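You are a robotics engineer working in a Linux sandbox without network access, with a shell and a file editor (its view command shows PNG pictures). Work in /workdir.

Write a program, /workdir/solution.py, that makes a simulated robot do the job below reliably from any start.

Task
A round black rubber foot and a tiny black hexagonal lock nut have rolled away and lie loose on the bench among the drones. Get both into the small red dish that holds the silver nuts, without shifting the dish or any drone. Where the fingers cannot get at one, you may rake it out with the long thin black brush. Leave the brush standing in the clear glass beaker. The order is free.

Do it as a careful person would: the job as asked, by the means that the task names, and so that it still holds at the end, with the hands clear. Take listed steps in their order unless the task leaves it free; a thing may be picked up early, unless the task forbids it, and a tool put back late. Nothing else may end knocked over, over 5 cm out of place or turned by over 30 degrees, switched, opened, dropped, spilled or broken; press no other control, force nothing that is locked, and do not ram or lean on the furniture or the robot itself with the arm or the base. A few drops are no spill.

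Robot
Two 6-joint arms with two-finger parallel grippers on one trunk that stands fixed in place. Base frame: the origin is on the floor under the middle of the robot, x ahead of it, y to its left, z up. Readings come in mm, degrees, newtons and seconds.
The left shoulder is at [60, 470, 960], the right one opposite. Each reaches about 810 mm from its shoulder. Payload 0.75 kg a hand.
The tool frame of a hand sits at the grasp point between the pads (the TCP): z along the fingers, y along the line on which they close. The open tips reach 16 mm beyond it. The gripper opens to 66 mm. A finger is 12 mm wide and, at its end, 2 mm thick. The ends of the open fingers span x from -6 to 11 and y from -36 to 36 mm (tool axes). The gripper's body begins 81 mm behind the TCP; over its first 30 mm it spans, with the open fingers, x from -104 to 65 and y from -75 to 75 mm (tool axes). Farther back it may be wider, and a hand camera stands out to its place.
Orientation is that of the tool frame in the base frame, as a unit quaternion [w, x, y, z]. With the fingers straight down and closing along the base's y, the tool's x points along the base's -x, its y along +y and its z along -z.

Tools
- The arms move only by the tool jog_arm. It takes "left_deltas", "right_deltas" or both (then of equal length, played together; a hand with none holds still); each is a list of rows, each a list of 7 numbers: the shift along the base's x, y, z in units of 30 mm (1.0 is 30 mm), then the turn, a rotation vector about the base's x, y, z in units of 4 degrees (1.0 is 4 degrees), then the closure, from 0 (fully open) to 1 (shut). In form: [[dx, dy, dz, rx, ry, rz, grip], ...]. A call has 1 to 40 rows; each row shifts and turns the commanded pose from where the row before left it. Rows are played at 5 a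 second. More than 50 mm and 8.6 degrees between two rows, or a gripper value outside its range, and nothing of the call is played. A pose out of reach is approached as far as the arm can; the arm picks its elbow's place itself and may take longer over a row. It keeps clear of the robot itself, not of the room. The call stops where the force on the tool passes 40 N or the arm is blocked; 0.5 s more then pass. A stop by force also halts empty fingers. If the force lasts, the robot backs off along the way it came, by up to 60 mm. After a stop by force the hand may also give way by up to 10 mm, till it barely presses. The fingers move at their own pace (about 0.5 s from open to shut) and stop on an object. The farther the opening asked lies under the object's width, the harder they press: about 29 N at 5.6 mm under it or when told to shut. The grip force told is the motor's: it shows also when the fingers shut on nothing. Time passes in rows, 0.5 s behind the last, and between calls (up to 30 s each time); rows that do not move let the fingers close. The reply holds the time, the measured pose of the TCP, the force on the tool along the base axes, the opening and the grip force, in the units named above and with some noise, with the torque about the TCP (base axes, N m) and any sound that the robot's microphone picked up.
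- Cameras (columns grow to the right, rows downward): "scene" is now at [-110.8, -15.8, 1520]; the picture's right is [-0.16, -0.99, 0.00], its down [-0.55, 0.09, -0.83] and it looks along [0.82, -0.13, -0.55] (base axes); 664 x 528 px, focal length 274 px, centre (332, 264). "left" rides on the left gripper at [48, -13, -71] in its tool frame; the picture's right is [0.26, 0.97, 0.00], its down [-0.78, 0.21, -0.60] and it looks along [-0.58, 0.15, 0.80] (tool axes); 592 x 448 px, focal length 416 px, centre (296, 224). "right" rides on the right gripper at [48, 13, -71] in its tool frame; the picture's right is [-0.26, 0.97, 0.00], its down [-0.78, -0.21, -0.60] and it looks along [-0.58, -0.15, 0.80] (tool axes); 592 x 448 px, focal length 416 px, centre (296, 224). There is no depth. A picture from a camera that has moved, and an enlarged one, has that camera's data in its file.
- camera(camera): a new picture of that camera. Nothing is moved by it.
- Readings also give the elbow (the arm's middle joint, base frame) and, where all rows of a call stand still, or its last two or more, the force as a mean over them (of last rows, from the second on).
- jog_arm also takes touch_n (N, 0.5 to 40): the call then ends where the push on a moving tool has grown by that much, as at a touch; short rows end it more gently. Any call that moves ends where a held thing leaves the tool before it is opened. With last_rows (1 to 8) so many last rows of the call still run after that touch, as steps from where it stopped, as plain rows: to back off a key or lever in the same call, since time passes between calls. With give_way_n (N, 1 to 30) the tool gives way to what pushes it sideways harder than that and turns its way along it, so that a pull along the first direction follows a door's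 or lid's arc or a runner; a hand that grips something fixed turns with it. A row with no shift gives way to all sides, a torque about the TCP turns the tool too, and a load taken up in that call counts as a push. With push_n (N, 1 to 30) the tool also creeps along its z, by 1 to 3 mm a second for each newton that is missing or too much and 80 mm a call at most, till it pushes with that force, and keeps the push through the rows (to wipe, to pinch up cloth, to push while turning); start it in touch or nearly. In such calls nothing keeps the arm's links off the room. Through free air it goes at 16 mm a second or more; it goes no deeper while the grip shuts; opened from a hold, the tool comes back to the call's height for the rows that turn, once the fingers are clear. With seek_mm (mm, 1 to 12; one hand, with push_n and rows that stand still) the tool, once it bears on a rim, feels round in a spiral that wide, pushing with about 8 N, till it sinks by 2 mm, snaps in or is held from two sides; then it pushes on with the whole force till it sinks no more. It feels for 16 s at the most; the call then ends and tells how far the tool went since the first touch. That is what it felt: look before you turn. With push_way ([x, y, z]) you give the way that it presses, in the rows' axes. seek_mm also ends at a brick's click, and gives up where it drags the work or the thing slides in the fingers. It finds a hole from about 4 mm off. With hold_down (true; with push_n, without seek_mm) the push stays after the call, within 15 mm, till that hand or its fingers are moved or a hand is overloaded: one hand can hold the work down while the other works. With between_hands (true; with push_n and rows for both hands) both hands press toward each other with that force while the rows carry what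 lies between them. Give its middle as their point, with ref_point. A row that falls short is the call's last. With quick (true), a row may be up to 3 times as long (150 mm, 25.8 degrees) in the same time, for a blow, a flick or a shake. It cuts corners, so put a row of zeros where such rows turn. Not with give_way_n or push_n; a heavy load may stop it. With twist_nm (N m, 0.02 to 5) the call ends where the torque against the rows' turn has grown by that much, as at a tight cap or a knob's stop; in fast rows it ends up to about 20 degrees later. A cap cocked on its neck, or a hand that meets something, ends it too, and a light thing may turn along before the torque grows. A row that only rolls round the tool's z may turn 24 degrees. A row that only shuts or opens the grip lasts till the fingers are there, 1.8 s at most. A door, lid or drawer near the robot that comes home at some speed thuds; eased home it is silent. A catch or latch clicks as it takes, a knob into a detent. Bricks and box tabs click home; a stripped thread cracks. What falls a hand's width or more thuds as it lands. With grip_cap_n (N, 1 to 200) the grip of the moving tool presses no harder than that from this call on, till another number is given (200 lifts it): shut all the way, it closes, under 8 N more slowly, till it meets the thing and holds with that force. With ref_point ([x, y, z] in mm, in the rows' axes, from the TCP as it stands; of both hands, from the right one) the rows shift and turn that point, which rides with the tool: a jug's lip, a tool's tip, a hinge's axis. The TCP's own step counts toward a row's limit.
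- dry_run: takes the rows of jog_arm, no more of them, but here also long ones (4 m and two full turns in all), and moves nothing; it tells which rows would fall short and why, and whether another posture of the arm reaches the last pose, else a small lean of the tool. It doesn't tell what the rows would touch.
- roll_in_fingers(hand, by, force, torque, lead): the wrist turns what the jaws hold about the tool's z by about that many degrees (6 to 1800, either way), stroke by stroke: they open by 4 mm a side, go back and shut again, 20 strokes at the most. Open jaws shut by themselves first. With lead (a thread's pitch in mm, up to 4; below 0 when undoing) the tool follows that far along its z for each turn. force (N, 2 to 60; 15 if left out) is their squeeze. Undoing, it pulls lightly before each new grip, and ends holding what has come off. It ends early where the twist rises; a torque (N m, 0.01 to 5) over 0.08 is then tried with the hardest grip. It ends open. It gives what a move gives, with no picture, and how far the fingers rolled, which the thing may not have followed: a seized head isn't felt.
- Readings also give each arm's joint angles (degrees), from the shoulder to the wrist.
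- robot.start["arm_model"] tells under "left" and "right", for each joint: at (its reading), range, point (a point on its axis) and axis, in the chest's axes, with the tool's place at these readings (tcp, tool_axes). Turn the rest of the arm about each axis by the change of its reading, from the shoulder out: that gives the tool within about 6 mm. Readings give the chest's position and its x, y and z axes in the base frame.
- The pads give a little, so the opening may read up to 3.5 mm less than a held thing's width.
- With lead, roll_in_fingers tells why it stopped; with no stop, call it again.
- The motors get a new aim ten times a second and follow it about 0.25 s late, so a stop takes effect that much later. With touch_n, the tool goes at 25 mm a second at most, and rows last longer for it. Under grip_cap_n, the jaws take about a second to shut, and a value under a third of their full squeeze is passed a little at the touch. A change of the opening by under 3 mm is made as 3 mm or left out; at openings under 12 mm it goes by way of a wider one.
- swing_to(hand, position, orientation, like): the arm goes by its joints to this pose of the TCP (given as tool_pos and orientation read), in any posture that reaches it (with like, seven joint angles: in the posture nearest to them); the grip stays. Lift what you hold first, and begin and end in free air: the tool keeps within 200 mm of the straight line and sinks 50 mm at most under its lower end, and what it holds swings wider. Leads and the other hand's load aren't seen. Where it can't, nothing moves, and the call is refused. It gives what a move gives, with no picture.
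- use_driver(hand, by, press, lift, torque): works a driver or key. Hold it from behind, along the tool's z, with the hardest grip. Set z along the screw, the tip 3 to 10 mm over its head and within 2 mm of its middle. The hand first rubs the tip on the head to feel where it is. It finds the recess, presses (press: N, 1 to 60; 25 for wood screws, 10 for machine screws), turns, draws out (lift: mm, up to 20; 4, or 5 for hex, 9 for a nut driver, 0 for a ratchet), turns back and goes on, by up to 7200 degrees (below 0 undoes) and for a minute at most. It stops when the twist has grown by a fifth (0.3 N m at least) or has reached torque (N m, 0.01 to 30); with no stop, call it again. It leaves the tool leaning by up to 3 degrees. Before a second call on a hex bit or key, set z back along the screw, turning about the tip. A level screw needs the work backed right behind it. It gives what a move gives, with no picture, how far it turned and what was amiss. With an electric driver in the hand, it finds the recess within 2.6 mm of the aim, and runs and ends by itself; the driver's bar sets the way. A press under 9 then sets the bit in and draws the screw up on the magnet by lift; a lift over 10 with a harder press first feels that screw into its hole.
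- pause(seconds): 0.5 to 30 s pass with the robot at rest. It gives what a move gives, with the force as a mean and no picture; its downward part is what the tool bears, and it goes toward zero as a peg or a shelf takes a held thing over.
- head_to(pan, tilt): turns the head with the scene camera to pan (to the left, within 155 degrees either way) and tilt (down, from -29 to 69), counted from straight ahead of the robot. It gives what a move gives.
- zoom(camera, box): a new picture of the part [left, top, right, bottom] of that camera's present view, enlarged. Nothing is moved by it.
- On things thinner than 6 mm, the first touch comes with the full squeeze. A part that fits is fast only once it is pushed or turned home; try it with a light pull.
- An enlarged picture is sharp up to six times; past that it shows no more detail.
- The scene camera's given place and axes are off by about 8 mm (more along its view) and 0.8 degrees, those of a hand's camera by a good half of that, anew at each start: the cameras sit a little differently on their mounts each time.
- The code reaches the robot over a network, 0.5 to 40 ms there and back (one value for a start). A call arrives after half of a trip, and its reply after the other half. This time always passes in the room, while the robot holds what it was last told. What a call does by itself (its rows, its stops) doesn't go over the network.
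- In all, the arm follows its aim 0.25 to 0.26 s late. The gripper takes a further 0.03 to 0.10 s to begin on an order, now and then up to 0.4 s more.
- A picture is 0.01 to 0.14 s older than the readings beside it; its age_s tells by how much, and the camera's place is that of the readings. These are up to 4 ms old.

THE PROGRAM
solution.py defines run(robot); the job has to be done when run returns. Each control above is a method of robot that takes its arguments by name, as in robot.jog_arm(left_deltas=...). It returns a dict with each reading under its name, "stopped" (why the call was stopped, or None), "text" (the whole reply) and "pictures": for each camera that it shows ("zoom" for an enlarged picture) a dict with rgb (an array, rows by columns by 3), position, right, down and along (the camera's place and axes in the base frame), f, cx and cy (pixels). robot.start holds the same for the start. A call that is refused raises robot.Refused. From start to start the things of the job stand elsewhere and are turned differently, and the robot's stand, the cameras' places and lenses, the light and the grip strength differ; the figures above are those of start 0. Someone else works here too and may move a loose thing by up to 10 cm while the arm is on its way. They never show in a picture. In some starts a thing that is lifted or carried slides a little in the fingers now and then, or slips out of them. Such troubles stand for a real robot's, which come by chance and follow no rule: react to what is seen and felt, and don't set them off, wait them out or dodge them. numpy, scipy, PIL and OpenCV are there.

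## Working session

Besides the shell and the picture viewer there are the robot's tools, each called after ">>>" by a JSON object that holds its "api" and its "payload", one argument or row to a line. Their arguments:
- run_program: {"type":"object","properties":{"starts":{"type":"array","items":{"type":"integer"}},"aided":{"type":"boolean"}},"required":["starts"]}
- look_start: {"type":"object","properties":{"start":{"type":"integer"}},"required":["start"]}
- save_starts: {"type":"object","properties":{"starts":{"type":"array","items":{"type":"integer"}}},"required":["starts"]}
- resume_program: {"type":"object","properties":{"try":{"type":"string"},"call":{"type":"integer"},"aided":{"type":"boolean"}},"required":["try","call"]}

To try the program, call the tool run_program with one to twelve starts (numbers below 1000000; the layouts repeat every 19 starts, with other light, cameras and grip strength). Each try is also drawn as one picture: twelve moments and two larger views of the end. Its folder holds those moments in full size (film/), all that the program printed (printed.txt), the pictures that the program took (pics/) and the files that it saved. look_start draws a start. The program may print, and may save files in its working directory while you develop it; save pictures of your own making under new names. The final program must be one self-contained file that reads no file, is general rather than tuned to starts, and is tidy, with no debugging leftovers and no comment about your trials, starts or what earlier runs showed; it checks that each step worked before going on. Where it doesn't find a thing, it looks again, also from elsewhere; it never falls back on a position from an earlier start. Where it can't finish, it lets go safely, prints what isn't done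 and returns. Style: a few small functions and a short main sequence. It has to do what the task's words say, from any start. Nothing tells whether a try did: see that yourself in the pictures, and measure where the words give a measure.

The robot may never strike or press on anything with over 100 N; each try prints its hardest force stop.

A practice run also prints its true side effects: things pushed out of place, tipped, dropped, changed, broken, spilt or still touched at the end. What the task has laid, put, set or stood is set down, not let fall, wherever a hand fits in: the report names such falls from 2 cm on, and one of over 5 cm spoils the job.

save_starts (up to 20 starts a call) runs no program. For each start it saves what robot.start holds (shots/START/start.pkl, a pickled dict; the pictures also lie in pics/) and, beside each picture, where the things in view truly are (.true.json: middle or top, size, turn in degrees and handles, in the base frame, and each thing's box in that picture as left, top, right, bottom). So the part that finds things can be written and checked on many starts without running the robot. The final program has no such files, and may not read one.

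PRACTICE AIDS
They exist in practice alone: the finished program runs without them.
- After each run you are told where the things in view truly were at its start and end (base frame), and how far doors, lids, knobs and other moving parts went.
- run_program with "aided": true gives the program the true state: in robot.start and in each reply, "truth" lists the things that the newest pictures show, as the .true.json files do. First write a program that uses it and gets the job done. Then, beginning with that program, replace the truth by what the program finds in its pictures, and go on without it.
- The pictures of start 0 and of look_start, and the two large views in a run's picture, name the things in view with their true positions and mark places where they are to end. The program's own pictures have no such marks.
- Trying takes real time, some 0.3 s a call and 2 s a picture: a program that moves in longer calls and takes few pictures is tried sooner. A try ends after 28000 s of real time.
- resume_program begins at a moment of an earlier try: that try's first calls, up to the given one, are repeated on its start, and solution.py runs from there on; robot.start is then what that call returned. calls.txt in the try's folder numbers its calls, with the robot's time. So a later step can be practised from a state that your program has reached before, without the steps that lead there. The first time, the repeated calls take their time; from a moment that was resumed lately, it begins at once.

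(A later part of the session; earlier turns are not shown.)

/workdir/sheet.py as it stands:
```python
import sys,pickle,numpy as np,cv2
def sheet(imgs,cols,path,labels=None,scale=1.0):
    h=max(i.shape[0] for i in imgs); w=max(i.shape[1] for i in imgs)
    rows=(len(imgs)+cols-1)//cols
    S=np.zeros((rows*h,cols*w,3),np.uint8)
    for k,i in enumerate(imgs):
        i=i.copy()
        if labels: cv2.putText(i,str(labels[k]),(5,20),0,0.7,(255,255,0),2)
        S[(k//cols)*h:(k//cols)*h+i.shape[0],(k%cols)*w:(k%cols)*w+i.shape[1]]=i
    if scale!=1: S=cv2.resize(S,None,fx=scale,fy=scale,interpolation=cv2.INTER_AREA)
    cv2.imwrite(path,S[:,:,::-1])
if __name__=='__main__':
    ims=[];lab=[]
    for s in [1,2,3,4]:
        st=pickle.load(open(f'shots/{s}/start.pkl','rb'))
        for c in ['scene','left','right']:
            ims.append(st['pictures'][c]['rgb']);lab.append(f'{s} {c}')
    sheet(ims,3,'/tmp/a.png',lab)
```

>>> {"api": "run_program", "payload": {
  "starts": [100,101,102,103,104,105,106,107,108,109]
}}

```text
start 100: the program ran to its end; ended at 181 s after 144 calls; force stops 0; side effects: none; picture: runs/045_start100/film.png
truly, at the start (base frame, mm): rubber foot middle [383.0, -51.0, 911.0], turned -35.0 degrees; nut dish middle [494.0, 27.0, 911.0], turned -55.0 degrees; flux brush middle [397.0, 152.0, 906.0], turned -90.0 degrees; lab beaker middle [604.0, 274.0, 947.0], turned 91.0 degrees; cargo drone tracking ball middle [412.0, -509.0, 1109.0], turned 178.0 degrees; cargo drone tracking ball middle [411.0, -493.0, 1076.0], turned 178.0 degrees; screw-on propeller middle [373.0, -425.0, 1000.0], turned -90.0 degrees; cargo drone motor middle [379.0, -436.0, 987.0], turned to -0.0 degrees (shut 0.0, open 360.0);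 long-range drone motor middle [412.0, -418.0, 920.0], turned to 0.0 degrees (shut 0.0, open 360.0); cargo drone middle [489.0, -578.0, 1000.0], turned 178.0 degrees; screw-on propeller middle [360.0, -720.0, 1000.0], turned -90.0 degrees; cargo drone motor middle [370.0, -713.0, 987.0], turned to -0.0 degrees (shut 0.0, open 360.0); screw-on propeller middle [585.0, -432.0, 1000.0], turned -90.0 degrees; cargo drone motor middle [591.0, -443.0, 987.0], turned to -0.0 degrees (shut 0.0, open 360.0); cargo drone tracking ball middle [617.0, -536.0, 1000.0], turned 178.0 degrees; spare nut middle [464.0, 41.0, 906.0], turned -36.0 degrees
truly, at the end (base frame, mm): rubber foot middle [482.0, 38.0, 913.0], turned -58.0 degrees; nut dish middle [494.0, 27.0, 911.0], turned -55.0 degrees; lock nut middle [513.0, 22.0, 906.0], turned 50.0 degrees; flux brush middle [608.0, 251.0, 971.0], turned 107.0 degrees; lab beaker middle [604.0, 274.0, 947.0], turned 91.0 degrees; cargo drone tracking ball middle [412.0, -509.0, 1109.0], turned 178.0 degrees; cargo drone tracking ball middle [411.0, -493.0, 1076.0], turned 178.0 degrees; screw-on propeller middle [373.0, -425.0, 1000.0], turned -90.0 degrees; cargo drone motor middle [379.0, -436.0, 987.0], turned to -0.0 degrees (shut 0.0, open 360.0); propeller nut middle [412.0, -418.0, 938.0], turned -90.0 degrees; long-range drone motor middle [412.0, -418.0, 920.0], turned to 0.0 degrees (shut 0.0, open 360.0); cargo drone middle [489.0, -578.0, 1000.0], turned 178.0 degrees; screw-on propeller middle [360.0, -720.0, 1000.0], turned -90.0 degrees; cargo drone motor middle [370.0, -713.0, 987.0], turned to -0.0 degrees (shut 0.0, open 360.0); screw-on propeller middle [585.0, -432.0, 1000.0], turned -90.0 degrees; cargo drone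 motor middle [591.0, -443.0, 987.0], turned to -0.0 degrees (shut 0.0, open 360.0)
truly, parts that move: cargo drone motor turns from 0 (shut) to 360 (open) degrees: -0 at the start, -0 to -0 on the way, -0 at the end; long-range drone motor turns from 0 (shut) to 360 (open) degrees: 0 at the start, 0 to 0 on the way, 0 at the end; cargo drone motor turns from 0 (shut) to 360 (open) degrees: -0 at the start, -0 to -0 on the way, -0 at the end; cargo drone motor turns from 0 (shut) to 360 (open) degrees: -0 at the start, -0 to -0 on the way, -0 at the end; long-range drone motor turns from 0 (shut) to 360 (open) degrees: 0 at the start, 0 to 0 on the way, 0 at the end; cargo drone motor turns from 0 (shut) to 360 (open) degrees: -0 at the start, -0 to -0 on the way, -0 at the end; long-range drone motor turns from 0 (shut) to 360 (open) degrees: 0 at the start, 0 to 0 on the way, 0 at the end; long-range drone motor turns from 0 (shut) to 360 (open) degrees: 0 at the start, 0 to 0 on the way, 0 at the end
All done.

start 101: the program ran to its end; ended at 199 s after 161 calls; force stops 0; side effects: none; picture: runs/045_start101/film.png
truly, at the start (base frame, mm): rubber foot middle [481.0, -56.0, 911.0], turned 43.0 degrees; nut dish middle [436.0, 61.0, 911.0], turned 11.0 degrees; lock nut middle [360.0, -263.0, 904.0], turned -70.0 degrees; flux brush middle [347.0, 102.0, 906.0], turned -90.0 degrees; lab beaker middle [517.0, 209.0, 947.0], turned 94.0 degrees; propeller nut middle [391.0, -225.0, 938.0], turned -90.0 degrees; spare nut middle [411.0, 72.0, 906.0], turned 26.0 degrees; long-range drone motor middle [391.0, -225.0, 920.0], turned to 0.0 degrees (shut 0.0, open 360.0); spare nut middle [411.0, 39.0, 906.0], turned 30.0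 degrees; spare nut middle [434.0, 78.0, 906.0], turned 60.0 degrees; spare nut middle [438.0, 42.0, 906.0], turned 34.0 degrees; spare nut middle [457.0, 79.0, 906.0], turned 46.0 degrees; spare nut middle [459.0, 53.0, 906.0], turned 17.0 degrees; propeller middle [531.0, -191.0, 904.0], turned 157.0 degrees; long-range drone middle [484.0, -355.0, 945.0], turned -94.0 degrees; propeller nut middle [590.0, -236.0, 938.0], turned -90.0 degrees
truly, at the end (base frame, mm): rubber foot middle [426.0, 58.0, 913.0], turned 54.0 degrees; nut dish middle [436.0, 61.0, 911.0], turned 11.0 degrees; lock nut middle [456.0, 64.0, 906.0], turned -77.0 degrees; flux brush middle [519.0, 186.0, 970.0], turned 106.0 degrees; lab beaker middle [517.0, 209.0, 947.0], turned 94.0 degrees; cargo drone tracking ball middle [361.0, -559.0, 1109.0], turned 178.0 degrees; cargo drone tracking ball middle [361.0, -543.0, 1076.0], turned 178.0 degrees; screw-on propeller middle [323.0, -475.0, 1000.0], turned -90.0 degrees; cargo drone motor middle [329.0, -486.0, 987.0], turned to -0.0 degrees (shut 0.0, open 360.0); propeller nut middle [361.0, -468.0, 938.0], turned -90.0 degrees; long-range drone motor middle [361.0, -468.0, 920.0], turned to 0.0 degrees (shut 0.0, open 360.0); cargo drone middle [439.0, -628.0, 1000.0], turned 178.0 degrees; screw-on propeller middle [535.0, -482.0, 1000.0], turned -90.0 degrees; cargo drone motor middle [541.0, -493.0, 987.0], turned to -0.0 degrees (shut 0.0, open 360.0); propeller nut middle [391.0, -225.0, 938.0], turned -90.0 degrees; long-range drone middle [484.0, -355.0, 945.0], turned -94.0 degrees
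truly, parts that move: long-range drone motor turns from 0 (shut) to 360 (open) degrees: 0 at the start, 0 to 0 on the way, 0 at the end; long-range drone motor turns from 0 (shut) to 360 (open) degrees: 0 at the start, 0 to 0 on the way, 0 at the end; long-range drone motor turns from 0 (shut) to 360 (open) degrees: 0 at the start, 0 to 0 on the way, 0 at the end; long-range drone motor turns from 0 (shut) to 360 (open) degrees: 0 at the start, 0 to 0 on the way, 0 at the end; cargo drone motor turns from 0 (shut) to 360 (open) degrees: -0 at the start, -0 to -0 on the way, -0 at the end; cargo drone motor turns from 0 (shut) to 360 (open) degrees: -0 at the start, -0 to -0 on the way, -0 at the end; cargo drone motor turns from 0 (shut) to 360 (open) degrees: -0 at the start, -0 to -0 on the way, -0 at the end; long-range drone motor turns from 0 (shut) to 360 (open) degrees: 0 at the start, 0 to 0 on the way, 0 at the end
Trouble: the lock nut is no longer before the fingers
All done.

start 102: the program ran to its end; ended at 189 s after 158 calls; force stops 0; side effects: none; picture: runs/045_start102/film.png
truly, at the start (base frame, mm): rubber foot middle [377.0, -143.0, 911.0], turned 45.0 degrees; nut dish middle [516.0, -59.0, 911.0], turned 107.0 degrees; flux brush middle [397.0, 52.0, 906.0], turned -90.0 degrees; lab beaker middle [606.0, 271.0, 947.0], turned 144.0 degrees; propeller nut middle [441.0, -275.0, 938.0], turned -90.0 degrees; long-range drone motor middle [441.0, -275.0, 920.0], turned to 0.0 degrees (shut 0.0, open 360.0); spare nut middle [499.0, -63.0, 906.0], turned 156.0 degrees; spare nut middle [508.0, -85.0, 906.0], turned 122.0 degrees; spare nut middle [496.0, -40.0, 906.0], turned 142.0 degrees; spare nut middle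 [522.0, -35.0, 906.0], turned 113.0 degrees; spare nut middle [540.0, -81.0, 906.0], turned 126.0 degrees; spare nut middle [534.0, -55.0, 906.0], turned 130.0 degrees; propeller middle [582.0, -241.0, 904.0], turned 157.0 degrees
truly, at the end (base frame, mm): rubber foot middle [523.0, -71.0, 913.0], turned 20.0 degrees; nut dish middle [516.0, -59.0, 911.0], turned 107.0 degrees; lock nut middle [514.0, -46.0, 906.0], turned -63.0 degrees; flux brush middle [621.0, 253.0, 971.0], turned 136.0 degrees; lab beaker middle [606.0, 271.0, 947.0], turned 144.0 degrees; cargo drone tracking ball middle [412.0, -609.0, 1109.0], turned 178.0 degrees; cargo drone tracking ball middle [411.0, -593.0, 1076.0], turned 178.0 degrees; screw-on propeller middle [373.0, -525.0, 1000.0], turned -90.0 degrees; cargo drone motor middle [379.0, -536.0, 987.0], turned to -0.0 degrees (shut 0.0, open 360.0); propeller nut middle [412.0, -518.0, 938.0], turned -90.0 degrees; long-range drone motor middle [412.0, -518.0, 920.0], turned to 0.0 degrees (shut 0.0, open 360.0); propeller nut middle [441.0, -275.0, 938.0], turned -90.0 degrees; long-range drone motor middle [441.0, -275.0, 920.0], turned to 0.0 degrees (shut 0.0, open 360.0); long-range drone middle [535.0, -405.0, 945.0], turned -94.0 degrees; screw-on propeller middle [585.0, -532.0, 1000.0], turned -90.0 degrees; cargo drone middle [489.0, -678.0, 1000.0], turned 178.0 degrees
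truly, parts that move: long-range drone motor turns from 0 (shut) to 360 (open) degrees: 0 at the start, 0 to 0 on the way, 0 at the end; cargo drone motor turns from 0 (shut) to 360 (open) degrees: -0 at the start, -0 to -0 on the way, -0 at the end; long-range drone motor turns from 0 (shut) to 360 (open) degrees: 0 at the start, 0 to 0 on the way, 0 at the end; long-range drone motor turns from 0 (shut) to 360 (open) degrees: 0 at the start, 0 to 0 on the way, 0 at the end; cargo drone motor turns from 0 (shut) to 360 (open) degrees: -0 at the start, -0 to -0 on the way, -0 at the end; cargo drone motor turns from 0 (shut) to 360 (open) degrees: -0 at the start, -0 to -0 on the way, -0 at the end; long-range drone motor turns from 0 (shut) to 360 (open) degrees: 0 at the start, 0 to 0 on the way, 0 at the end; scout drone motor turns from 0 (shut) to 360 (open) degrees: -0 at the start, -0 to -0 on the way, -0 at the end
Trouble: the lock nut is no longer before the fingers
All done.

start 103: the program ran to its end; ended at 209 s after 170 calls; force stops 0; side effects: none; picture: runs/045_start103/film.png
truly, at the start (base frame, mm): rubber foot middle [462.0, -156.0, 911.0], turned -162.0 degrees; nut dish middle [506.0, -3.0, 911.0], turned 67.0 degrees; lock nut middle [410.0, -263.0, 904.0], turned -70.0 degrees; flux brush middle [397.0, 102.0, 906.0], turned -90.0 degrees; lab beaker middle [480.0, 129.0, 947.0], turned 84.0 degrees; propeller nut middle [441.0, -225.0, 938.0], turned -90.0 degrees; long-range drone motor middle [441.0, -225.0, 920.0], turned to 0.0 degrees (shut 0.0, open 360.0); screw-on propeller middle [373.0, -475.0, 1000.0], turned -90.0 degrees; cargo drone motor middle [379.0, -486.0, 987.0], turned to -0.0 degrees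 (shut 0.0, open 360.0); long-range drone middle [535.0, -355.0, 945.0], turned -94.0 degrees; cargo drone tracking ball middle [411.0, -543.0, 1076.0], turned 178.0 degrees; cargo drone tracking ball middle [412.0, -559.0, 1109.0], turned 178.0 degrees; long-range drone motor middle [412.0, -468.0, 920.0], turned to 0.0 degrees (shut 0.0, open 360.0); propeller middle [582.0, -191.0, 904.0], turned 157.0 degrees; propeller nut middle [640.0, -236.0, 938.0], turned -90.0 degrees; long-range drone motor middle [640.0, -236.0, 920.0], turned to 0.0 degrees (shut 0.0, open 360.0)
truly, at the end (base frame, mm): rubber foot middle [505.0, -18.0, 913.0], turned -146.0 degrees; nut dish middle [506.0, -3.0, 911.0], turned 67.0 degrees; lock nut middle [515.0, 11.0, 906.0], turned -67.0 degrees; flux brush middle [481.0, 104.0, 985.0], turned 125.0 degrees; lab beaker middle [480.0, 129.0, 947.0], turned 84.0 degrees; cargo drone tracking ball middle [412.0, -559.0, 1109.0], turned 178.0 degrees; cargo drone tracking ball middle [411.0, -543.0, 1076.0], turned 178.0 degrees; screw-on propeller middle [373.0, -475.0, 1000.0], turned -90.0 degrees; cargo drone motor middle [379.0, -486.0, 987.0], turned to -0.0 degrees (shut 0.0, open 360.0); propeller nut middle [412.0, -468.0, 938.0], turned -90.0 degrees; long-range drone motor middle [412.0, -468.0, 920.0], turned to 0.0 degrees (shut 0.0, open 360.0); cargo drone middle [489.0, -628.0, 1000.0], turned 178.0 degrees; propeller nut middle [441.0, -225.0, 938.0], turned -90.0 degrees; screw-on propeller middle [585.0, -482.0, 1000.0], turned -90.0 degrees; long-range drone motor middle [441.0, -225.0, 920.0], turned to 0.0 degrees (shut 0.0, open 360.0); cargo drone motor middle [591.0, -493.0, 987.0], turned to -0.0 degrees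 (shut 0.0, open 360.0)
truly, parts that move: long-range drone motor turns from 0 (shut) to 360 (open) degrees: 0 at the start, 0 to 0 on the way, 0 at the end; cargo drone motor turns from 0 (shut) to 360 (open) degrees: -0 at the start, -0 to -0 on the way, -0 at the end; long-range drone motor turns from 0 (shut) to 360 (open) degrees: 0 at the start, 0 to 0 on the way, 0 at the end; long-range drone motor turns from 0 (shut) to 360 (open) degrees: 0 at the start, 0 to 0 on the way, 0 at the end; cargo drone motor turns from 0 (shut) to 360 (open) degrees: -0 at the start, -0 to -0 on the way, -0 at the end; cargo drone motor turns from 0 (shut) to 360 (open) degrees: -0 at the start, -0 to -0 on the way, -0 at the end; box clasp turns from 0 (shut) to 120 (open) degrees: 0 at the start, 0 to 0 on the way, 0 at the end; cargo drone motor turns from 0 (shut) to 360 (open) degrees: -0 at the start, -0 to -0 on the way, -0 at the end
Trouble: the lock nut is no longer before the fingers
All done.

start 104: the program ran to its end; ended at 206 s after 161 calls; force stops 0; side effects: none; picture: runs/045_start104/film.png
truly, at the start (base frame, mm): rubber foot middle [402.0, -163.0, 911.0], turned -112.0 degrees; nut dish middle [505.0, 6.0, 911.0], turned -29.0 degrees; lock nut middle [410.0, -263.0, 904.0], turned -70.0 degrees; flux brush middle [397.0, 102.0, 906.0], turned -90.0 degrees; lab beaker middle [578.0, 279.0, 947.0], turned -65.0 degrees; propeller nut middle [441.0, -225.0, 938.0], turned -90.0 degrees; long-range drone motor middle [441.0, -225.0, 920.0], turned to 0.0 degrees (shut 0.0, open 360.0); screw-on propeller middle [373.0, -475.0, 1000.0], turned -90.0 degrees; cargo drone motor middle [379.0, -486.0, 987.0], turned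 to -0.0 degrees (shut 0.0, open 360.0); long-range drone middle [535.0, -355.0, 945.0], turned -94.0 degrees; propeller middle [582.0, -191.0, 904.0], turned 157.0 degrees
truly, at the end (base frame, mm): rubber foot middle [494.0, 13.0, 913.0], turned -92.0 degrees; nut dish middle [505.0, 6.0, 911.0], turned -29.0 degrees; lock nut middle [522.0, 6.0, 906.0], turned -144.0 degrees; flux brush middle [583.0, 253.0, 973.0], turned 113.0 degrees; lab beaker middle [580.0, 280.0, 947.0], turned -70.0 degrees; cargo drone tracking ball middle [412.0, -559.0, 1109.0], turned 178.0 degrees; cargo drone tracking ball middle [411.0, -543.0, 1076.0], turned 178.0 degrees; screw-on propeller middle [373.0, -475.0, 1000.0], turned -90.0 degrees; cargo drone motor middle [379.0, -486.0, 987.0], turned to -0.0 degrees (shut 0.0, open 360.0); propeller nut middle [412.0, -468.0, 938.0], turned -90.0 degrees; long-range drone motor middle [412.0, -468.0, 920.0], turned to 0.0 degrees (shut 0.0, open 360.0); cargo drone middle [489.0, -628.0, 1000.0], turned 178.0 degrees; propeller nut middle [441.0, -225.0, 938.0], turned -90.0 degrees; screw-on propeller middle [585.0, -482.0, 1000.0], turned -90.0 degrees; cargo drone motor middle [591.0, -493.0, 987.0], turned to -0.0 degrees (shut 0.0, open 360.0); long-range drone motor middle [441.0, -225.0, 920.0], turned to 0.0 degrees (shut 0.0, open 360.0)
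truly, parts that move: long-range drone motor turns from 0 (shut) to 360 (open) degrees: 0 at the start, 0 to 0 on the way, 0 at the end; cargo drone motor turns from 0 (shut) to 360 (open) degrees: -0 at the start, -0 to -0 on the way, -0 at the end; cargo drone motor turns from 0 (shut) to 360 (open) degrees: -0 at the start, -0 to -0 on the way, -0 at the end; long-range drone motor turns from 0 (shut) to 360 (open) degrees: 0 at the start, 0 to 0 on the way, 0 at the end; cargo drone motor turns from 0 (shut) to 360 (open) degrees: -0 at the start, -0 to -0 on the way, -0 at the end; long-range drone motor turns from 0 (shut) to 360 (open) degrees: 0 at the start, 0 to 0 on the way, 0 at the end; cargo drone motor turns from 0 (shut) to 360 (open) degrees: -0 at the start, -0 to -0 on the way, -0 at the end; long-range drone motor turns from 0 (shut) to 360 (open) degrees: 0 at the start, 0 to 0 on the way, 0 at the end
Trouble: the lock nut is no longer before the fingers
All done.

start 105: the program ran to its end; ended at 190 s after 156 calls; force stops 0; side effects: none; picture: runs/045_start105/film.png
truly, at the start (base frame, mm): rubber foot middle [411.0, -87.0, 911.0], turned -20.0 degrees; nut dish middle [519.0, -6.0, 911.0], turned 76.0 degrees; lock nut middle [410.0, -263.0, 904.0], turned -70.0 degrees; flux brush middle [397.0, 102.0, 906.0], turned -90.0 degrees; lab beaker middle [549.0, 253.0, 947.0], turned 16.0 degrees; propeller nut middle [441.0, -225.0, 938.0], turned -90.0 degrees; long-range drone motor middle [441.0, -225.0, 920.0], turned to 0.0 degrees (shut 0.0, open 360.0); spare nut middle [499.0, -24.0, 906.0], turned 91.0 degrees; spare nut middle [528.0, -38.0, 906.0], turned 95.0 degrees; spare nut middle [537.0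, -12.0, 906.0], turned 99.0 degrees; screw-on propeller middle [373.0, -475.0, 1000.0], turned -90.0 degrees; cargo drone motor middle [379.0, -486.0, 987.0], turned to -0.0 degrees (shut 0.0, open 360.0); long-range drone middle [534.0, -355.0, 945.0], turned -94.0 degrees; propeller middle [581.0, -191.0, 904.0], turned 157.0 degrees; calibration key middle [655.0, 613.0, 945.0], slid to -0.0 (shut 0.0, open 2.0)
truly, at the end (base frame, mm): rubber foot middle [517.0, -18.0, 913.0], turned -18.0 degrees; nut dish middle [519.0, -6.0, 911.0], turned 76.0 degrees; lock nut middle [526.0, 9.0, 906.0], turned 48.0 degrees; flux brush middle [571.0, 241.0, 971.0], turned 148.0 degrees; lab beaker middle [549.0, 253.0, 947.0], turned 16.0 degrees; cargo drone tracking ball middle [411.0, -559.0, 1109.0], turned 178.0 degrees; cargo drone tracking ball middle [411.0, -543.0, 1076.0], turned 178.0 degrees; screw-on propeller middle [373.0, -475.0, 1000.0], turned -90.0 degrees; cargo drone motor middle [379.0, -486.0, 987.0], turned to -0.0 degrees (shut 0.0, open 360.0); propeller nut middle [411.0, -468.0, 938.0], turned -90.0 degrees; long-range drone motor middle [411.0, -468.0, 920.0], turned to 0.0 degrees (shut 0.0, open 360.0); cargo drone middle [489.0, -628.0, 1000.0], turned 178.0 degrees; propeller nut middle [441.0, -225.0, 938.0], turned -90.0 degrees; screw-on propeller middle [585.0, -482.0, 1000.0], turned -90.0 degrees; cargo drone motor middle [591.0, -493.0, 987.0], turned to -0.0 degrees (shut 0.0, open 360.0); long-range drone motor middle [441.0, -225.0, 920.0], turned to 0.0 degrees (shut 0.0, open 360.0)
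truly, parts that move: long-range drone motor turns from 0 (shut) to 360 (open) degrees: 0 at the start, 0 to 0 on the way, 0 at the end; cargo drone motor turns from 0 (shut) to 360 (open) degrees: -0 at the start, -0 to -0 on the way, -0 at the end; calibration key slides from 0 (shut) to 2 (open) mm: -0 at the start, -0 to -0 on the way, -0 at the end; cargo drone motor turns from 0 (shut) to 360 (open) degrees: -0 at the start, -0 to -0 on the way, -0 at the end; long-range drone motor turns from 0 (shut) to 360 (open) degrees: 0 at the start, 0 to 0 on the way, 0 at the end; cargo drone motor turns from 0 (shut) to 360 (open) degrees: -0 at the start, -0 to -0 on the way, -0 at the end; long-range drone motor turns from 0 (shut) to 360 (open) degrees: 0 at the start, 0 to 0 on the way, 0 at the end; long-range drone motor turns from 0 (shut) to 360 (open) degrees: 0 at the start, 0 to 0 on the way, 0 at the end
All done.

start 106: the program ran to its end; ended at 189 s after 150 calls; force stops 0; side effects: none; picture: runs/045_start106/film.png
truly, at the start (base frame, mm): rubber foot middle [487.0, -222.0, 911.0], turned 115.0 degrees; nut dish middle [558.0, -79.0, 911.0], turned 19.0 degrees; lock nut middle [460.0, -313.0, 904.0], turned -70.0 degrees; flux brush middle [447.0, 52.0, 906.0], turned -90.0 degrees; lab beaker middle [614.0, 229.0, 947.0], turned -164.0 degrees; propeller nut middle [491.0, -275.0, 938.0], turned -90.0 degrees; long-range drone motor middle [491.0, -275.0, 920.0], turned to 0.0 degrees (shut 0.0, open 360.0); spare nut middle [537.0, -104.0, 906.0], turned 38.0 degrees; spare nut middle [532.0, -72.0, 906.0], turned 35.0 degrees; spare nut middle [553.0, -63.0, 906.0], turned 68.0 degrees; spare nut middle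 [562.0, -97.0, 906.0], turned 43.0 degrees; spare nut middle [576.0, -58.0, 906.0], turned 55.0 degrees; spare nut middle [582.0, -84.0, 906.0], turned 26.0 degrees
truly, at the end (base frame, mm): rubber foot middle [548.0, -86.0, 913.0], turned 79.0 degrees; nut dish middle [558.0, -79.0, 911.0], turned 19.0 degrees; lock nut middle [573.0, -70.0, 906.0], turned 51.0 degrees; flux brush middle [623.0, 209.0, 974.0], turned 134.0 degrees; lab beaker middle [614.0, 229.0, 947.0], turned -164.0 degrees; cargo drone tracking ball middle [461.0, -609.0, 1109.0], turned 178.0 degrees; cargo drone tracking ball middle [461.0, -593.0, 1076.0], turned 178.0 degrees; screw-on propeller middle [423.0, -525.0, 1000.0], turned -90.0 degrees; cargo drone motor middle [429.0, -536.0, 987.0], turned to -0.0 degrees (shut 0.0, open 360.0); propeller nut middle [461.0, -518.0, 938.0], turned -90.0 degrees; long-range drone motor middle [461.0, -518.0, 920.0], turned to 0.0 degrees (shut 0.0, open 360.0); propeller nut middle [491.0, -275.0, 938.0], turned -90.0 degrees; long-range drone motor middle [491.0, -275.0, 920.0], turned to 0.0 degrees (shut 0.0, open 360.0); long-range drone middle [584.0, -405.0, 945.0], turned -94.0 degrees; cargo drone middle [539.0, -678.0, 1000.0], turned 178.0 degrees
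truly, parts that move: long-range drone motor turns from 0 (shut) to 360 (open) degrees: 0 at the start, 0 to 0 on the way, 0 at the end; cargo drone motor turns from 0 (shut) to 360 (open) degrees: -0 at the start, -0 to -0 on the way, -0 at the end; long-range drone motor turns from 0 (shut) to 360 (open) degrees: 0 at the start, 0 to 0 on the way, 0 at the end; long-range drone motor turns from 0 (shut) to 360 (open) degrees: 0 at the start, 0 to 0 on the way, 0 at the end; long-range drone motor turns from 0 (shut) to 360 (open) degrees: 0 at the start, 0 to 0 on the way, 0 at the end; training drone motor turns from 0 (shut) to 360 (open) degrees: -0 at the start, -0 to -0 on the way, -0 at the end; scout drone motor turns from 0 (shut) to 360 (open) degrees: -0 at the start, -0 to -0 on the way, -0 at the end; cargo drone motor turns from 0 (shut) to 360 (open) degrees: -0 at the start, -0 to -0 on the way, -0 at the end
All done.

start 107: the program ran to its end; ended at 196 s after 158 calls; force stops 0; side effects: none; picture: runs/045_start107/film.png
truly, at the start (base frame, mm): rubber foot middle [335.0, -207.0, 911.0], turned 145.0 degrees; nut dish middle [444.0, -12.0, 911.0], turned -164.0 degrees; lock nut middle [360.0, -313.0, 904.0], turned -70.0 degrees; flux brush middle [347.0, 52.0, 906.0], turned -90.0 degrees; lab beaker middle [442.0, 179.0, 947.0], turned -58.0 degrees; propeller nut middle [391.0, -275.0, 938.0], turned -90.0 degrees; long-range drone motor middle [391.0, -275.0, 920.0], turned to 0.0 degrees (shut 0.0, open 360.0); spare nut middle [425.0, -32.0, 906.0], turned -128.0 degrees; spare nut middle [448.0, -29.0, 906.0], turned -115.0 degrees; spare nut middle [420.0, -6.0, 906.0], turned -157.0 degrees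; propeller middle [532.0, -241.0, 904.0], turned 157.0 degrees; long-range drone middle [485.0, -405.0, 945.0], turned -94.0 degrees; screw-on propeller middle [323.0, -525.0, 1000.0], turned -90.0 degrees; cargo drone motor middle [329.0, -536.0, 987.0], turned to -0.0 degrees (shut 0.0, open 360.0); propeller nut middle [590.0, -286.0, 938.0], turned -90.0 degrees; calibration key middle [605.0, 563.0, 945.0], slid to -0.0 (shut 0.0, open 2.0)
truly, at the end (base frame, mm): rubber foot middle [454.0, -3.0, 913.0], turned 150.0 degrees; nut dish middle [444.0, -12.0, 911.0], turned -164.0 degrees; lock nut middle [427.0, -18.0, 906.0], turned 18.0 degrees; flux brush middle [448.0, 154.0, 971.0], turned 108.0 degrees; lab beaker middle [442.0, 178.0, 947.0], turned -59.0 degrees; cargo drone tracking ball middle [362.0, -609.0, 1109.0], turned 178.0 degrees; cargo drone tracking ball middle [361.0, -593.0, 1076.0], turned 178.0 degrees; screw-on propeller middle [323.0, -525.0, 1000.0], turned -90.0 degrees; cargo drone motor middle [329.0, -536.0, 987.0], turned to -0.0 degrees (shut 0.0, open 360.0); propeller nut middle [362.0, -518.0, 938.0], turned -90.0 degrees; long-range drone motor middle [362.0, -518.0, 920.0], turned to 0.0 degrees (shut 0.0, open 360.0); propeller nut middle [391.0, -275.0, 938.0], turned -90.0 degrees; long-range drone motor middle [391.0, -275.0, 920.0], turned to 0.0 degrees (shut 0.0, open 360.0); screw-on propeller middle [535.0, -532.0, 1000.0], turned -90.0 degrees; long-range drone middle [485.0, -405.0, 945.0], turned -94.0 degrees; cargo drone motor middle [541.0, -543.0, 987.0], turned to -0.0 degrees (shut 0.0, open 360.0)
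truly, parts that move: long-range drone motor turns from 0 (shut) to 360 (open) degrees: 0 at the start, 0 to 0 on the way, 0 at the end; cargo drone motor turns from 0 (shut) to 360 (open) degrees: -0 at the start, -0 to -0 on the way, -0 at the end; calibration key slides from 0 (shut) to 2 (open) mm: -0 at the start, -0 to -0 on the way, -0 at the end; long-range drone motor turns from 0 (shut) to 360 (open) degrees: 0 at the start, 0 to 0 on the way, 0 at the end; long-range drone motor turns from 0 (shut) to 360 (open) degrees: 0 at the start, 0 to 0 on the way, 0 at the end; cargo drone motor turns from 0 (shut) to 360 (open) degrees: -0 at the start, -0 to -0 on the way, -0 at the end; long-range drone motor turns from 0 (shut) to 360 (open) degrees: 0 at the start, 0 to 0 on the way, 0 at the end; cargo drone motor turns from 0 (shut) to 360 (open) degrees: -0 at the start, -0 to -0 on the way, -0 at the end
All done.

start 108: the program ran to its end; ended at 178 s after 143 calls; force stops 0; side effects: none; picture: runs/045_start108/film.png
truly, at the start (base frame, mm): rubber foot middle [326.0, -104.0, 911.0], turned 49.0 degrees; nut dish middle [460.0, 38.0, 911.0], turned -8.0 degrees; flux brush middle [347.0, 152.0, 906.0], turned -90.0 degrees; lab beaker middle [512.0, 404.0, 947.0], turned -37.0 degrees; cargo drone tracking ball middle [362.0, -509.0, 1109.0], turned 178.0 degrees; cargo drone tracking ball middle [361.0, -493.0, 1076.0], turned 178.0 degrees; screw-on propeller middle [323.0, -425.0, 1000.0], turned -90.0 degrees; cargo drone motor middle [329.0, -436.0, 987.0], turned to -0.0 degrees (shut 0.0, open 360.0); propeller nut middle [362.0, -418.0, 938.0], turned -90.0 degrees; cargo drone middle [439.0, -578.0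, 1000.0], turned 178.0 degrees; long-range drone motor middle [362.0, -418.0, 920.0], turned to 0.0 degrees (shut 0.0, open 360.0); screw-on propeller middle [535.0, -432.0, 1000.0], turned -90.0 degrees; screw-on propeller middle [310.0, -720.0, 1000.0], turned -90.0 degrees; cargo drone motor middle [541.0, -443.0, 987.0], turned to -0.0 degrees (shut 0.0, open 360.0); cargo drone tracking ball middle [567.0, -536.0, 1000.0], turned 178.0 degrees; propeller nut middle [552.0, -436.0, 938.0], turned -90.0 degrees
truly, at the end (base frame, mm): rubber foot middle [447.0, 39.0, 913.0], turned 57.0 degrees; nut dish middle [460.0, 38.0, 911.0], turned -8.0 degrees; lock nut middle [478.0, 41.0, 906.0], turned -129.0 degrees; flux brush middle [518.0, 383.0, 977.0], turned 139.0 degrees; lab beaker middle [512.0, 404.0, 947.0], turned -37.0 degrees; cargo drone tracking ball middle [362.0, -509.0, 1109.0], turned 178.0 degrees; cargo drone tracking ball middle [361.0, -493.0, 1076.0], turned 178.0 degrees; screw-on propeller middle [323.0, -425.0, 1000.0], turned -90.0 degrees; cargo drone motor middle [329.0, -436.0, 987.0], turned to -0.0 degrees (shut 0.0, open 360.0); propeller nut middle [362.0, -418.0, 938.0], turned -90.0 degrees; long-range drone motor middle [362.0, -418.0, 920.0], turned to 0.0 degrees (shut 0.0, open 360.0); cargo drone middle [439.0, -578.0, 1000.0], turned 178.0 degrees; screw-on propeller middle [535.0, -432.0, 1000.0], turned -90.0 degrees; screw-on propeller middle [310.0, -720.0, 1000.0], turned -90.0 degrees; cargo drone motor middle [541.0, -443.0, 987.0], turned to -0.0 degrees (shut 0.0, open 360.0); cargo drone tracking ball middle [567.0, -536.0, 1000.0], turned 178.0 degrees
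truly, parts that move: cargo drone motor turns from 0 (shut) to 360 (open) degrees: -0 at the start, -0 to -0 on the way, -0 at the end; long-range drone motor turns from 0 (shut) to 360 (open) degrees: 0 at the start, 0 to 0 on the way, 0 at the end; cargo drone motor turns from 0 (shut) to 360 (open) degrees: -0 at the start, -0 to -0 on the way, -0 at the end; long-range drone motor turns from 0 (shut) to 360 (open) degrees: 0 at the start, 0 to 0 on the way, 0 at the end; long-range drone motor turns from 0 (shut) to 360 (open) degrees: 0 at the start, 0 to 0 on the way, 0 at the end; long-range drone motor turns from 0 (shut) to 360 (open) degrees: 0 at the start, 0 to 0 on the way, 0 at the end; cargo drone motor turns from 0 (shut) to 360 (open) degrees: -0 at the start, -0 to -0 on the way, -0 at the end; box clasp turns from 0 (shut) to 120 (open) degrees: 0 at the start, 0 to 0 on the way, 0 at the end
All done.

start 109: the program ran to its end; ended at 178 s after 144 calls; force stops 0; side effects: none; picture: runs/045_start109/film.png
truly, at the start (base frame, mm): rubber foot middle [375.0, -159.0, 911.0], turned -148.0 degrees; nut dish middle [462.0, -17.0, 911.0], turned 26.0 degrees; lock nut middle [360.0, -313.0, 904.0], turned -70.0 degrees; flux brush middle [347.0, 52.0, 906.0], turned -90.0 degrees; lab beaker middle [419.0, 290.0, 947.0], turned 156.0 degrees; long-range drone motor middle [391.0, -275.0, 920.0], turned to 0.0 degrees (shut 0.0, open 360.0); spare nut middle [444.0, -45.0, 906.0], turned 46.0 degrees; spare nut middle [469.0, -34.0, 906.0], turned 50.0 degrees; spare nut middle [486.0, -19.0, 906.0], turned 33.0 degrees; calibration key middle [605.0, 563.0, 945.0], slid to -0.0 (shut 0.0, open 2.0); propeller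 middle [532.0, -241.0, 904.0], turned 157.0 degrees; pitch stick middle [653.0, 571.0, 969.0], turned to 0.0 degrees (shut 0.0, open 24.0); scout drone motor middle [695.0, 359.0, 1059.0], turned to -0.0 degrees (shut 0.0, open 360.0); roll gimbal middle [653.0, 571.0, 936.0], turned to -0.0 degrees (shut 0.0, open 24.0); throttle stick middle [640.0, 659.0, 966.0], turned to -24.0 degrees (shut -24.0, open 24.0); propeller nut middle [590.0, -286.0, 938.0], turned -90.0 degrees
truly, at the end (base frame, mm): rubber foot middle [453.0, -26.0, 913.0], turned -165.0 degrees; nut dish middle [462.0, -17.0, 911.0], turned 26.0 degrees; lock nut middle [482.0, -10.0, 906.0], turned 117.0 degrees; flux brush middle [420.0, 273.0, 978.0], turned 122.0 degrees; lab beaker middle [419.0, 290.0, 947.0], turned 156.0 degrees; cargo drone tracking ball middle [362.0, -609.0, 1109.0], turned 178.0 degrees; cargo drone tracking ball middle [361.0, -593.0, 1076.0], turned 178.0 degrees; screw-on propeller middle [323.0, -525.0, 1000.0], turned -90.0 degrees; cargo drone motor middle [329.0, -536.0, 987.0], turned to -0.0 degrees (shut 0.0, open 360.0); propeller nut middle [362.0, -518.0, 938.0], turned -90.0 degrees; long-range drone motor middle [362.0, -518.0, 920.0], turned to 0.0 degrees (shut 0.0, open 360.0); propeller nut middle [391.0, -275.0, 938.0], turned -90.0 degrees; long-range drone motor middle [391.0, -275.0, 920.0], turned to 0.0 degrees (shut 0.0, open 360.0); long-range drone middle [485.0, -405.0, 945.0], turned -94.0 degrees; screw-on propeller middle [535.0, -532.0, 1000.0], turned -90.0 degrees; cargo drone motor middle [541.0, -543.0, 987.0], turned to -0.0 degrees (shut 0.0, open 360.0)
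truly, parts that move: long-range drone motor turns from 0 (shut) to 360 (open) degrees: 0 at the start, 0 to 0 on the way, 0 at the end; calibration key slides from 0 (shut) to 2 (open) mm: -0 at the start, -0 to -0 on the way, -0 at the end; pitch stick turns from 0 (shut) to 24 (open) degrees: 0 at the start, 0 to 0 on the way, 0 at the end; scout drone motor turns from 0 (shut) to 360 (open) degrees: -0 at the start, -0 to -0 on the way, -0 at the end; roll gimbal turns from 0 (shut) to 24 (open) degrees: -0 at the start, -0 to -0 on the way, -0 at the end; throttle stick turns from -24 (shut) to 24 (open) degrees: -24 at the start, -24 to -24 on the way, -24 at the end; long-range drone motor turns from 0 (shut) to 360 (open) degrees: 0 at the start, 0 to 0 on the way, 0 at the end; long-range drone motor turns from 0 (shut) to 360 (open) degrees: 0 at the start, 0 to 0 on the way, 0 at the end
All done.
```

View /workdir/runs/045_start103/film.png

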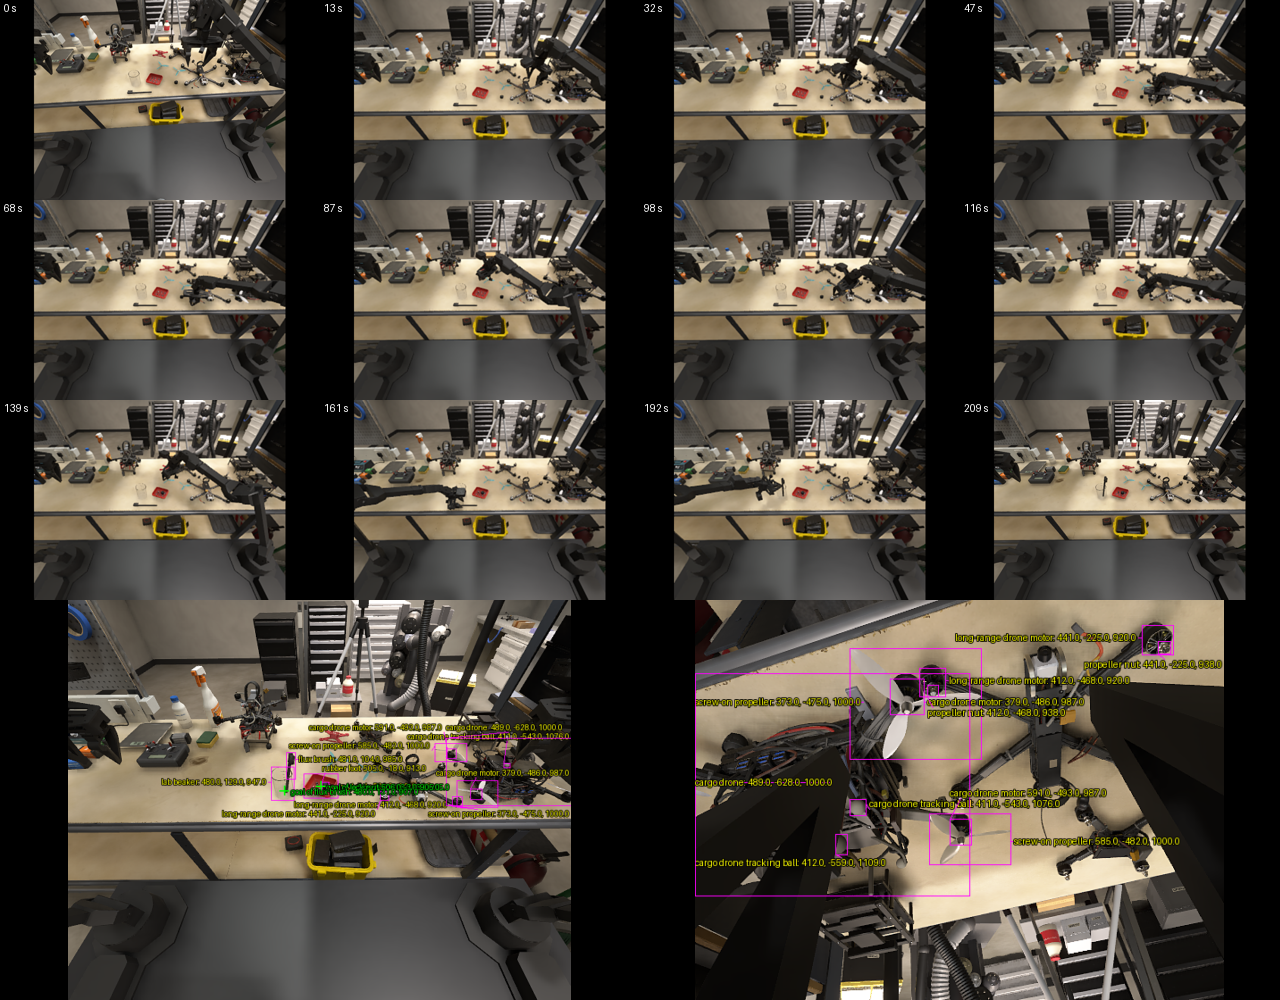

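```bash
cd /workdir; ls runs/045_start103 runs/045_start103/film; ls runs/045_start103/pics | wc -l; cat runs/045_start103/printed.txt; cat dev/res.py; cat dev/lib.py | head -60
```

```text
runs/045_start103:
calls.txt
film
film.png
pics
printed.txt
solution.py

runs/045_start103/film:
00_0s.png
01_13s.png
02_32s.png
03_47s.png
04_68s.png
05_87s.png
06_98s.png
07_116s.png
08_139s.png
09_161s.png
10_192s.png
11_209s.png
92
Trouble: the lock nut is no longer before the fingers
All done.

class _Replay:
    def __init__(s,L): s.L,s.i=L,0;s.start=L[0][2]
    def nxt(s,**k):
        while s.L[s.i][0] not in('camera','zoom'): s.i+=1
        r=s.L[s.i][2];s.i+=1;return r
    camera=zoom=nxt
    def head_to(s,**k): pass
_init=Bench.__init__
def _new(b,robot):
    import pickle
    _init(b,_Replay(pickle.load(open('/workdir/runs/036_start70/log.pkl','rb'))))
    b.robot=robot;b.placed={NUT};b.lifted={NUT};b.released={NUT};b.survey()
Bench.__init__=_new
_hinit=Hand.__init__
def _hnew(h,robot,side):
    robot.start.setdefault('pictures',{})[side]=robot.camera(camera=side)['pictures'][side]
    _hinit(h,robot,side)
Hand.__init__=_hnew
import pickle,glob,json,sys
sys.path.insert(0,'/workdir')
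from sheet import sheet
def load(*names):
    g={}
    exec(''.join(open(f'/workdir/dev/{n}.py').read() for n in names),g)
    return g
def masks(v):
    import numpy as np
    im=v.rgb.clip(0,255).astype('uint8').copy()
    im[v.black]=(0,0,255);im[v.red]=(255,0,0);im[~v.black&~v.red&~v.bare]=(0,255,0)
    return im
def pics(run,kinds=('camera','zoom')):
    L=pickle.load(open(glob.glob(f'/workdir/runs/{run}*log.pkl' if run.endswith('/') else f'/workdir/runs/{run}*/log.pkl')[0],'rb'))
    return {i:list(r['pictures'].values())[0] for i,(n,*_,r) in enumerate(L) if n in kinds},L
```

```bash
cd /workdir; ls runs/045_start103/pics | tail -14; tail -25 runs/045_start103/calls.txt | cut -c1-220; grep -h "released" runs/04[0-2]_*/dev.txt | cut -c1-200; cat dev/sheet.py sheet.py 2>/dev/null
```

```text
148_left.json
148_left.png
168_zoom.json
168_zoom.png
193_scene.json
193_scene.png
194_zoom.json
194_zoom.png
195_zoom.json
195_zoom.png
196_zoom.json
196_zoom.png
197_zoom.json
197_zoom.png
146 184.2 s jog_arm
147 185.2 s jog_arm
148 186.1 s jog_arm
149 187.0 s jog_arm
150 187.9 s jog_arm
151 188.8 s jog_arm
152 189.8 s jog_arm
153 190.7 s jog_arm
154 191.6 s jog_arm
155 192.5 s jog_arm
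156 193.5 s jog_arm
157 194.4 s jog_arm
158 195.3 s jog_arm
159 196.2 s jog_arm
160 198.1 s jog_arm
161 199.7 s jog_arm
162 201.6 s jog_arm
163 202.5 s jog_arm
164 207.7 s jog_arm
165 208.4 s swing_to
166 208.4 s camera
167 208.5 s zoom
168 208.5 s zoom
169 208.5 s zoom
170 209.0 s zoom
[130 168] released ('brush-beaker', ([  4., -23.,  23.]), [894.0, 1047.0], 'tilt', 58, 'beaker', [422.0, 135.0, 947.0], 0)
[135 173] released ('brush-beaker', ([ -3., -25.,  26.]), [895.0, 1050.0], 'tilt', 62, 'beaker', [420.0, 135.0, 947.0], 0)
[171 218] released ('brush-beaker', ([  9., -20.,  24.]), [894.0, 1047.0], 'tilt', 58, 'beaker', [517.0, 209.0, 947.0], 0)
[206 251] released ('brush-beaker', ([  5., -27.,  26.]), [895.0, 1051.0], 'tilt', 61, 'beaker', [512.0, 404.0, 947.0], 0)
[171 218] released ('brush-beaker', ([ 13., -21.,  24.]), [894.0, 1047.0], 'tilt', 58, 'beaker', [512.0, 404.0, 947.0], 0)
[137 173] released ('brush-beaker', ([  6., -21.,  24.]), [894.0, 1048.0], 'tilt', 58, 'beaker', [419.0, 290.0, 947.0], 0)
[137 173] released ('brush-beaker', ([  2., -19.,  30.]), [899.0, 1054.0], 'tilt', 77, 'beaker', [556.0, 158.0, 947.0], 0)
[131 171] released ('brush-beaker', ([  6., -22.,  23.]), [894.0, 1047.0], 'tilt', 58, 'beaker', [421.0, 135.0, 947.0], 0)
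[222 284] released ('brush-beaker', ([ 11., -16.,  31.]), [903.0, 1053.0], 'tilt', 88, 'beaker', [397.0, 318.0, 947.0], 0)
[165 203] released ('brush-beaker', ([  9., -26.,  26.]), [895.0, 1051.0], 'tilt', 62, 'beaker', [418.0, 295.0, 947.0], 0)
[143 189] released ('brush-beaker', ([  4., -23.,  23.]), [894.0, 1047.0], 'tilt', 58, 'beaker', [517.0, 209.0, 947.0], 0)
[146 191] released ('brush-beaker', ([ 11., -23.,  25.]), [894.0, 1049.0], 'tilt', 59, 'beaker', [511.0, 404.0, 947.0], 0)
[150 191] released ('brush-beaker', ([ 13., -21.,  24.]), [894.0, 1047.0], 'tilt', 58, 'beaker', [512.0, 404.0, 947.0], 0)
[143 184] released ('brush-beaker', ([ 12., -19.,  30.]), [900.0, 1054.0], 'tilt', 78, 'beaker', [398.0, 317.0, 947.0], 0)
[151 196] released ('brush-beaker', ([ -5., -22.,  29.]), [900.0, 1053.0], 'tilt', 78, 'beaker', [582.0, 111.0, 947.0], 0)
[150 188] released ('brush-beaker', ([ -4., -23.,  28.]), [897.0, 1054.0], 'tilt', 68, 'beaker', [624.0, 220.0, 947.0], 0)
[157 197] released ('brush-beaker', ([ 11., -21.,  24.]), [894.0, 1049.0], 'tilt', 59, 'beaker', [434.0, 258.0, 947.0], 0)
[141 178] released ('brush-beaker', ([ 14., -20.,  24.]), [894.0, 1047.0], 'tilt', 58, 'beaker', [434.0, 396.0, 947.0], 0)
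[146 188] released ('brush-beaker', ([ -3., -18.,  31.]), [902.0, 1054.0], 'tilt', 85, 'beaker', [556.0, 158.0, 947.0], 0)
[131 171] released ('brush-beaker', ([  5., -22.,  23.]), [894.0, 1047.0], 'tilt', 58, 'beaker', [420.0, 135.0, 947.0], 0)
[154 188] released ('brush-beaker', ([  3., -24.,  37.]), [903.0, 1066.0], 'tilt', 88, 'beaker', [624.0, 220.0, 947.0], 0)
[141 184] released ('brush-beaker', ([ -1., -20.,  30.]), [900.0, 1053.0], 'tilt', 80, 'beaker', [517.0, 209.0, 947.0], 0)
[153 192] released ('brush-beaker', ([  6., -26.,  26.]), [895.0, 1051.0], 'tilt', 61, 'beaker', [512.0, 404.0, 947.0], 0)
[149 193] released ('brush-beaker', ([  5., -22.,  24.]), [894.0, 1047.0], 'tilt', 58, 'beaker', [421.0, 135.0, 947.0], 0)
[160 198] released ('brush-beaker', ([ 17., -17.,  24.]), [894.0, 1048.0], 'tilt', 58, 'beaker', [418.0, 295.0, 947.0], 0)
[254 306] released ('brush-beaker', ([  2., -22.,  24.]), [894.0, 1048.0], 'tilt', 58, 'beaker', [544.0, 247.0, 947.0], 0)
import sys,pickle,numpy as np,cv2
def sheet(imgs,cols,path,labels=None,scale=1.0):
    h=max(i.shape[0] for i in imgs); w=max(i.shape[1] for i in imgs)
    rows=(len(imgs)+cols-1)//cols
    S=np.zeros((rows*h,cols*w,3),np.uint8)
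    for k,i in enumerate(imgs):
        i=i.copy()
        if labels: cv2.putText(i,str(labels[k]),(5,20),0,0.7,(255,255,0),2)
        S[(k//cols)*h:(k//cols)*h+i.shape[0],(k%cols)*w:(k%cols)*w+i.shape[1]]=i
    if scale!=1: S=cv2.resize(S,None,fx=scale,fy=scale,interpolation=cv2.INTER_AREA)
    cv2.imwrite(path,S[:,:,::-1])
if __name__=='__main__':
    ims=[];lab=[]
    for s in [1,2,3,4]:
        st=pickle.load(open(f'shots/{s}/start.pkl','rb'))
        for c in ['scene','left','right']:
            ims.append(st['pictures'][c]['rgb']);lab.append(f'{s} {c}')
    sheet(ims,3,'/tmp/a.png',lab)
```

```bash
cd /workdir; cat > dev/fin.py <<'E'
import sys,glob,cv2,numpy as np,json
sys.path.insert(0,'/workdir')
from sheet import sheet
# last survey's dish close-up and beaker part, for each run folder given
ims=[];lab=[]
for d in sys.argv[1:]:
    z=sorted(glob.glob(d+'/pics/*_zoom.png'))[-4:]
    pan=np.hstack([cv2.imread(p)[:,:,::-1] for p in z[:3]])
    ims.append(np.hstack([cv2.resize(pan[:,330:1330],None,fx=0.6,fy=0.6,interpolation=cv2.INTER_AREA),cv2.resize(cv2.imread(z[3])[:,:,::-1],None,fx=0.6,fy=0.6,interpolation=cv2.INTER_AREA)]));lab.append(d.split('start')[1])
sheet(ims,2,'/tmp/a.png',lab)
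E
python dev/fin.py runs/045_start10?; python - <<'E'
import cv2
a=cv2.imread('/workdir/runs/045_start103/pics/195_zoom.png');print(a.shape)
b=cv2.imread('/workdir/runs/045_start103/pics/194_zoom.png')
import numpy as np
p=np.hstack([b,a])
cv2.imwrite('/tmp/b.png',cv2.resize(p[100:500,500:1000],None,fx=2,fy=2,interpolation=cv2.INTER_CUBIC))
E
grep -h -B12 "1066.0" runs/042*/dev.txt | cut -c1-220 | tail -14
```

```text
(528, 664, 3)
--
[111 138] plan brush 1.0 left tilt 30 swing -46 elbow 122 inward -63
[114 144] mount [ 44.8  -9.3 -62.8]
[114 144] locate brush [  2.8 -18.5   0. ] ('true', [347.0, 152.0, 906.0], 90, ([-10.2,  29.3,  -6. ]))
[114 144] track [0. 0. 0.] 1.8
[116 147] mount [ 43.7  -9.3 -60. ]
[116 147] track [7.5 6.2 0. ] 1.4
[123 155] touch 907.5 [-1.0, 3.8, 9.3] 
[127 160] centred 907.5 [ 0.5 -0.3 -0.1]
[128 161] grasped brush 6.0 22.7
[129 164] lifted brush 6.0 base [22.4 -0.   7.4] shift [ 8.6 -4.9  7.5]
[132 172] end [ 413.8  139.6 1023. ] expected [ 411.9  139.  1020.6] ('brush-beaker', ([-11., -10., 160.]), [1024.0, 1190.0], 'tilt', 87, 'beaker', [419.0, 135.0, 947.0], 0)
[146 188] touch 1008.9 [-1.6, 1.7, 2.4] ('brush-beaker', ([-18., -17.,  39.]), [903.0, 1068.0], 'tilt', 88, 'beaker', [419.0, 135.0, 947.0], 0)
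[147 190] letting go brush 6.0 ('brush-beaker', ([ -7., -28.,  36.]), [903.0, 1066.0], 'tilt', 88, 'beaker', [420.0, 134.0, 948.0], 1)
```

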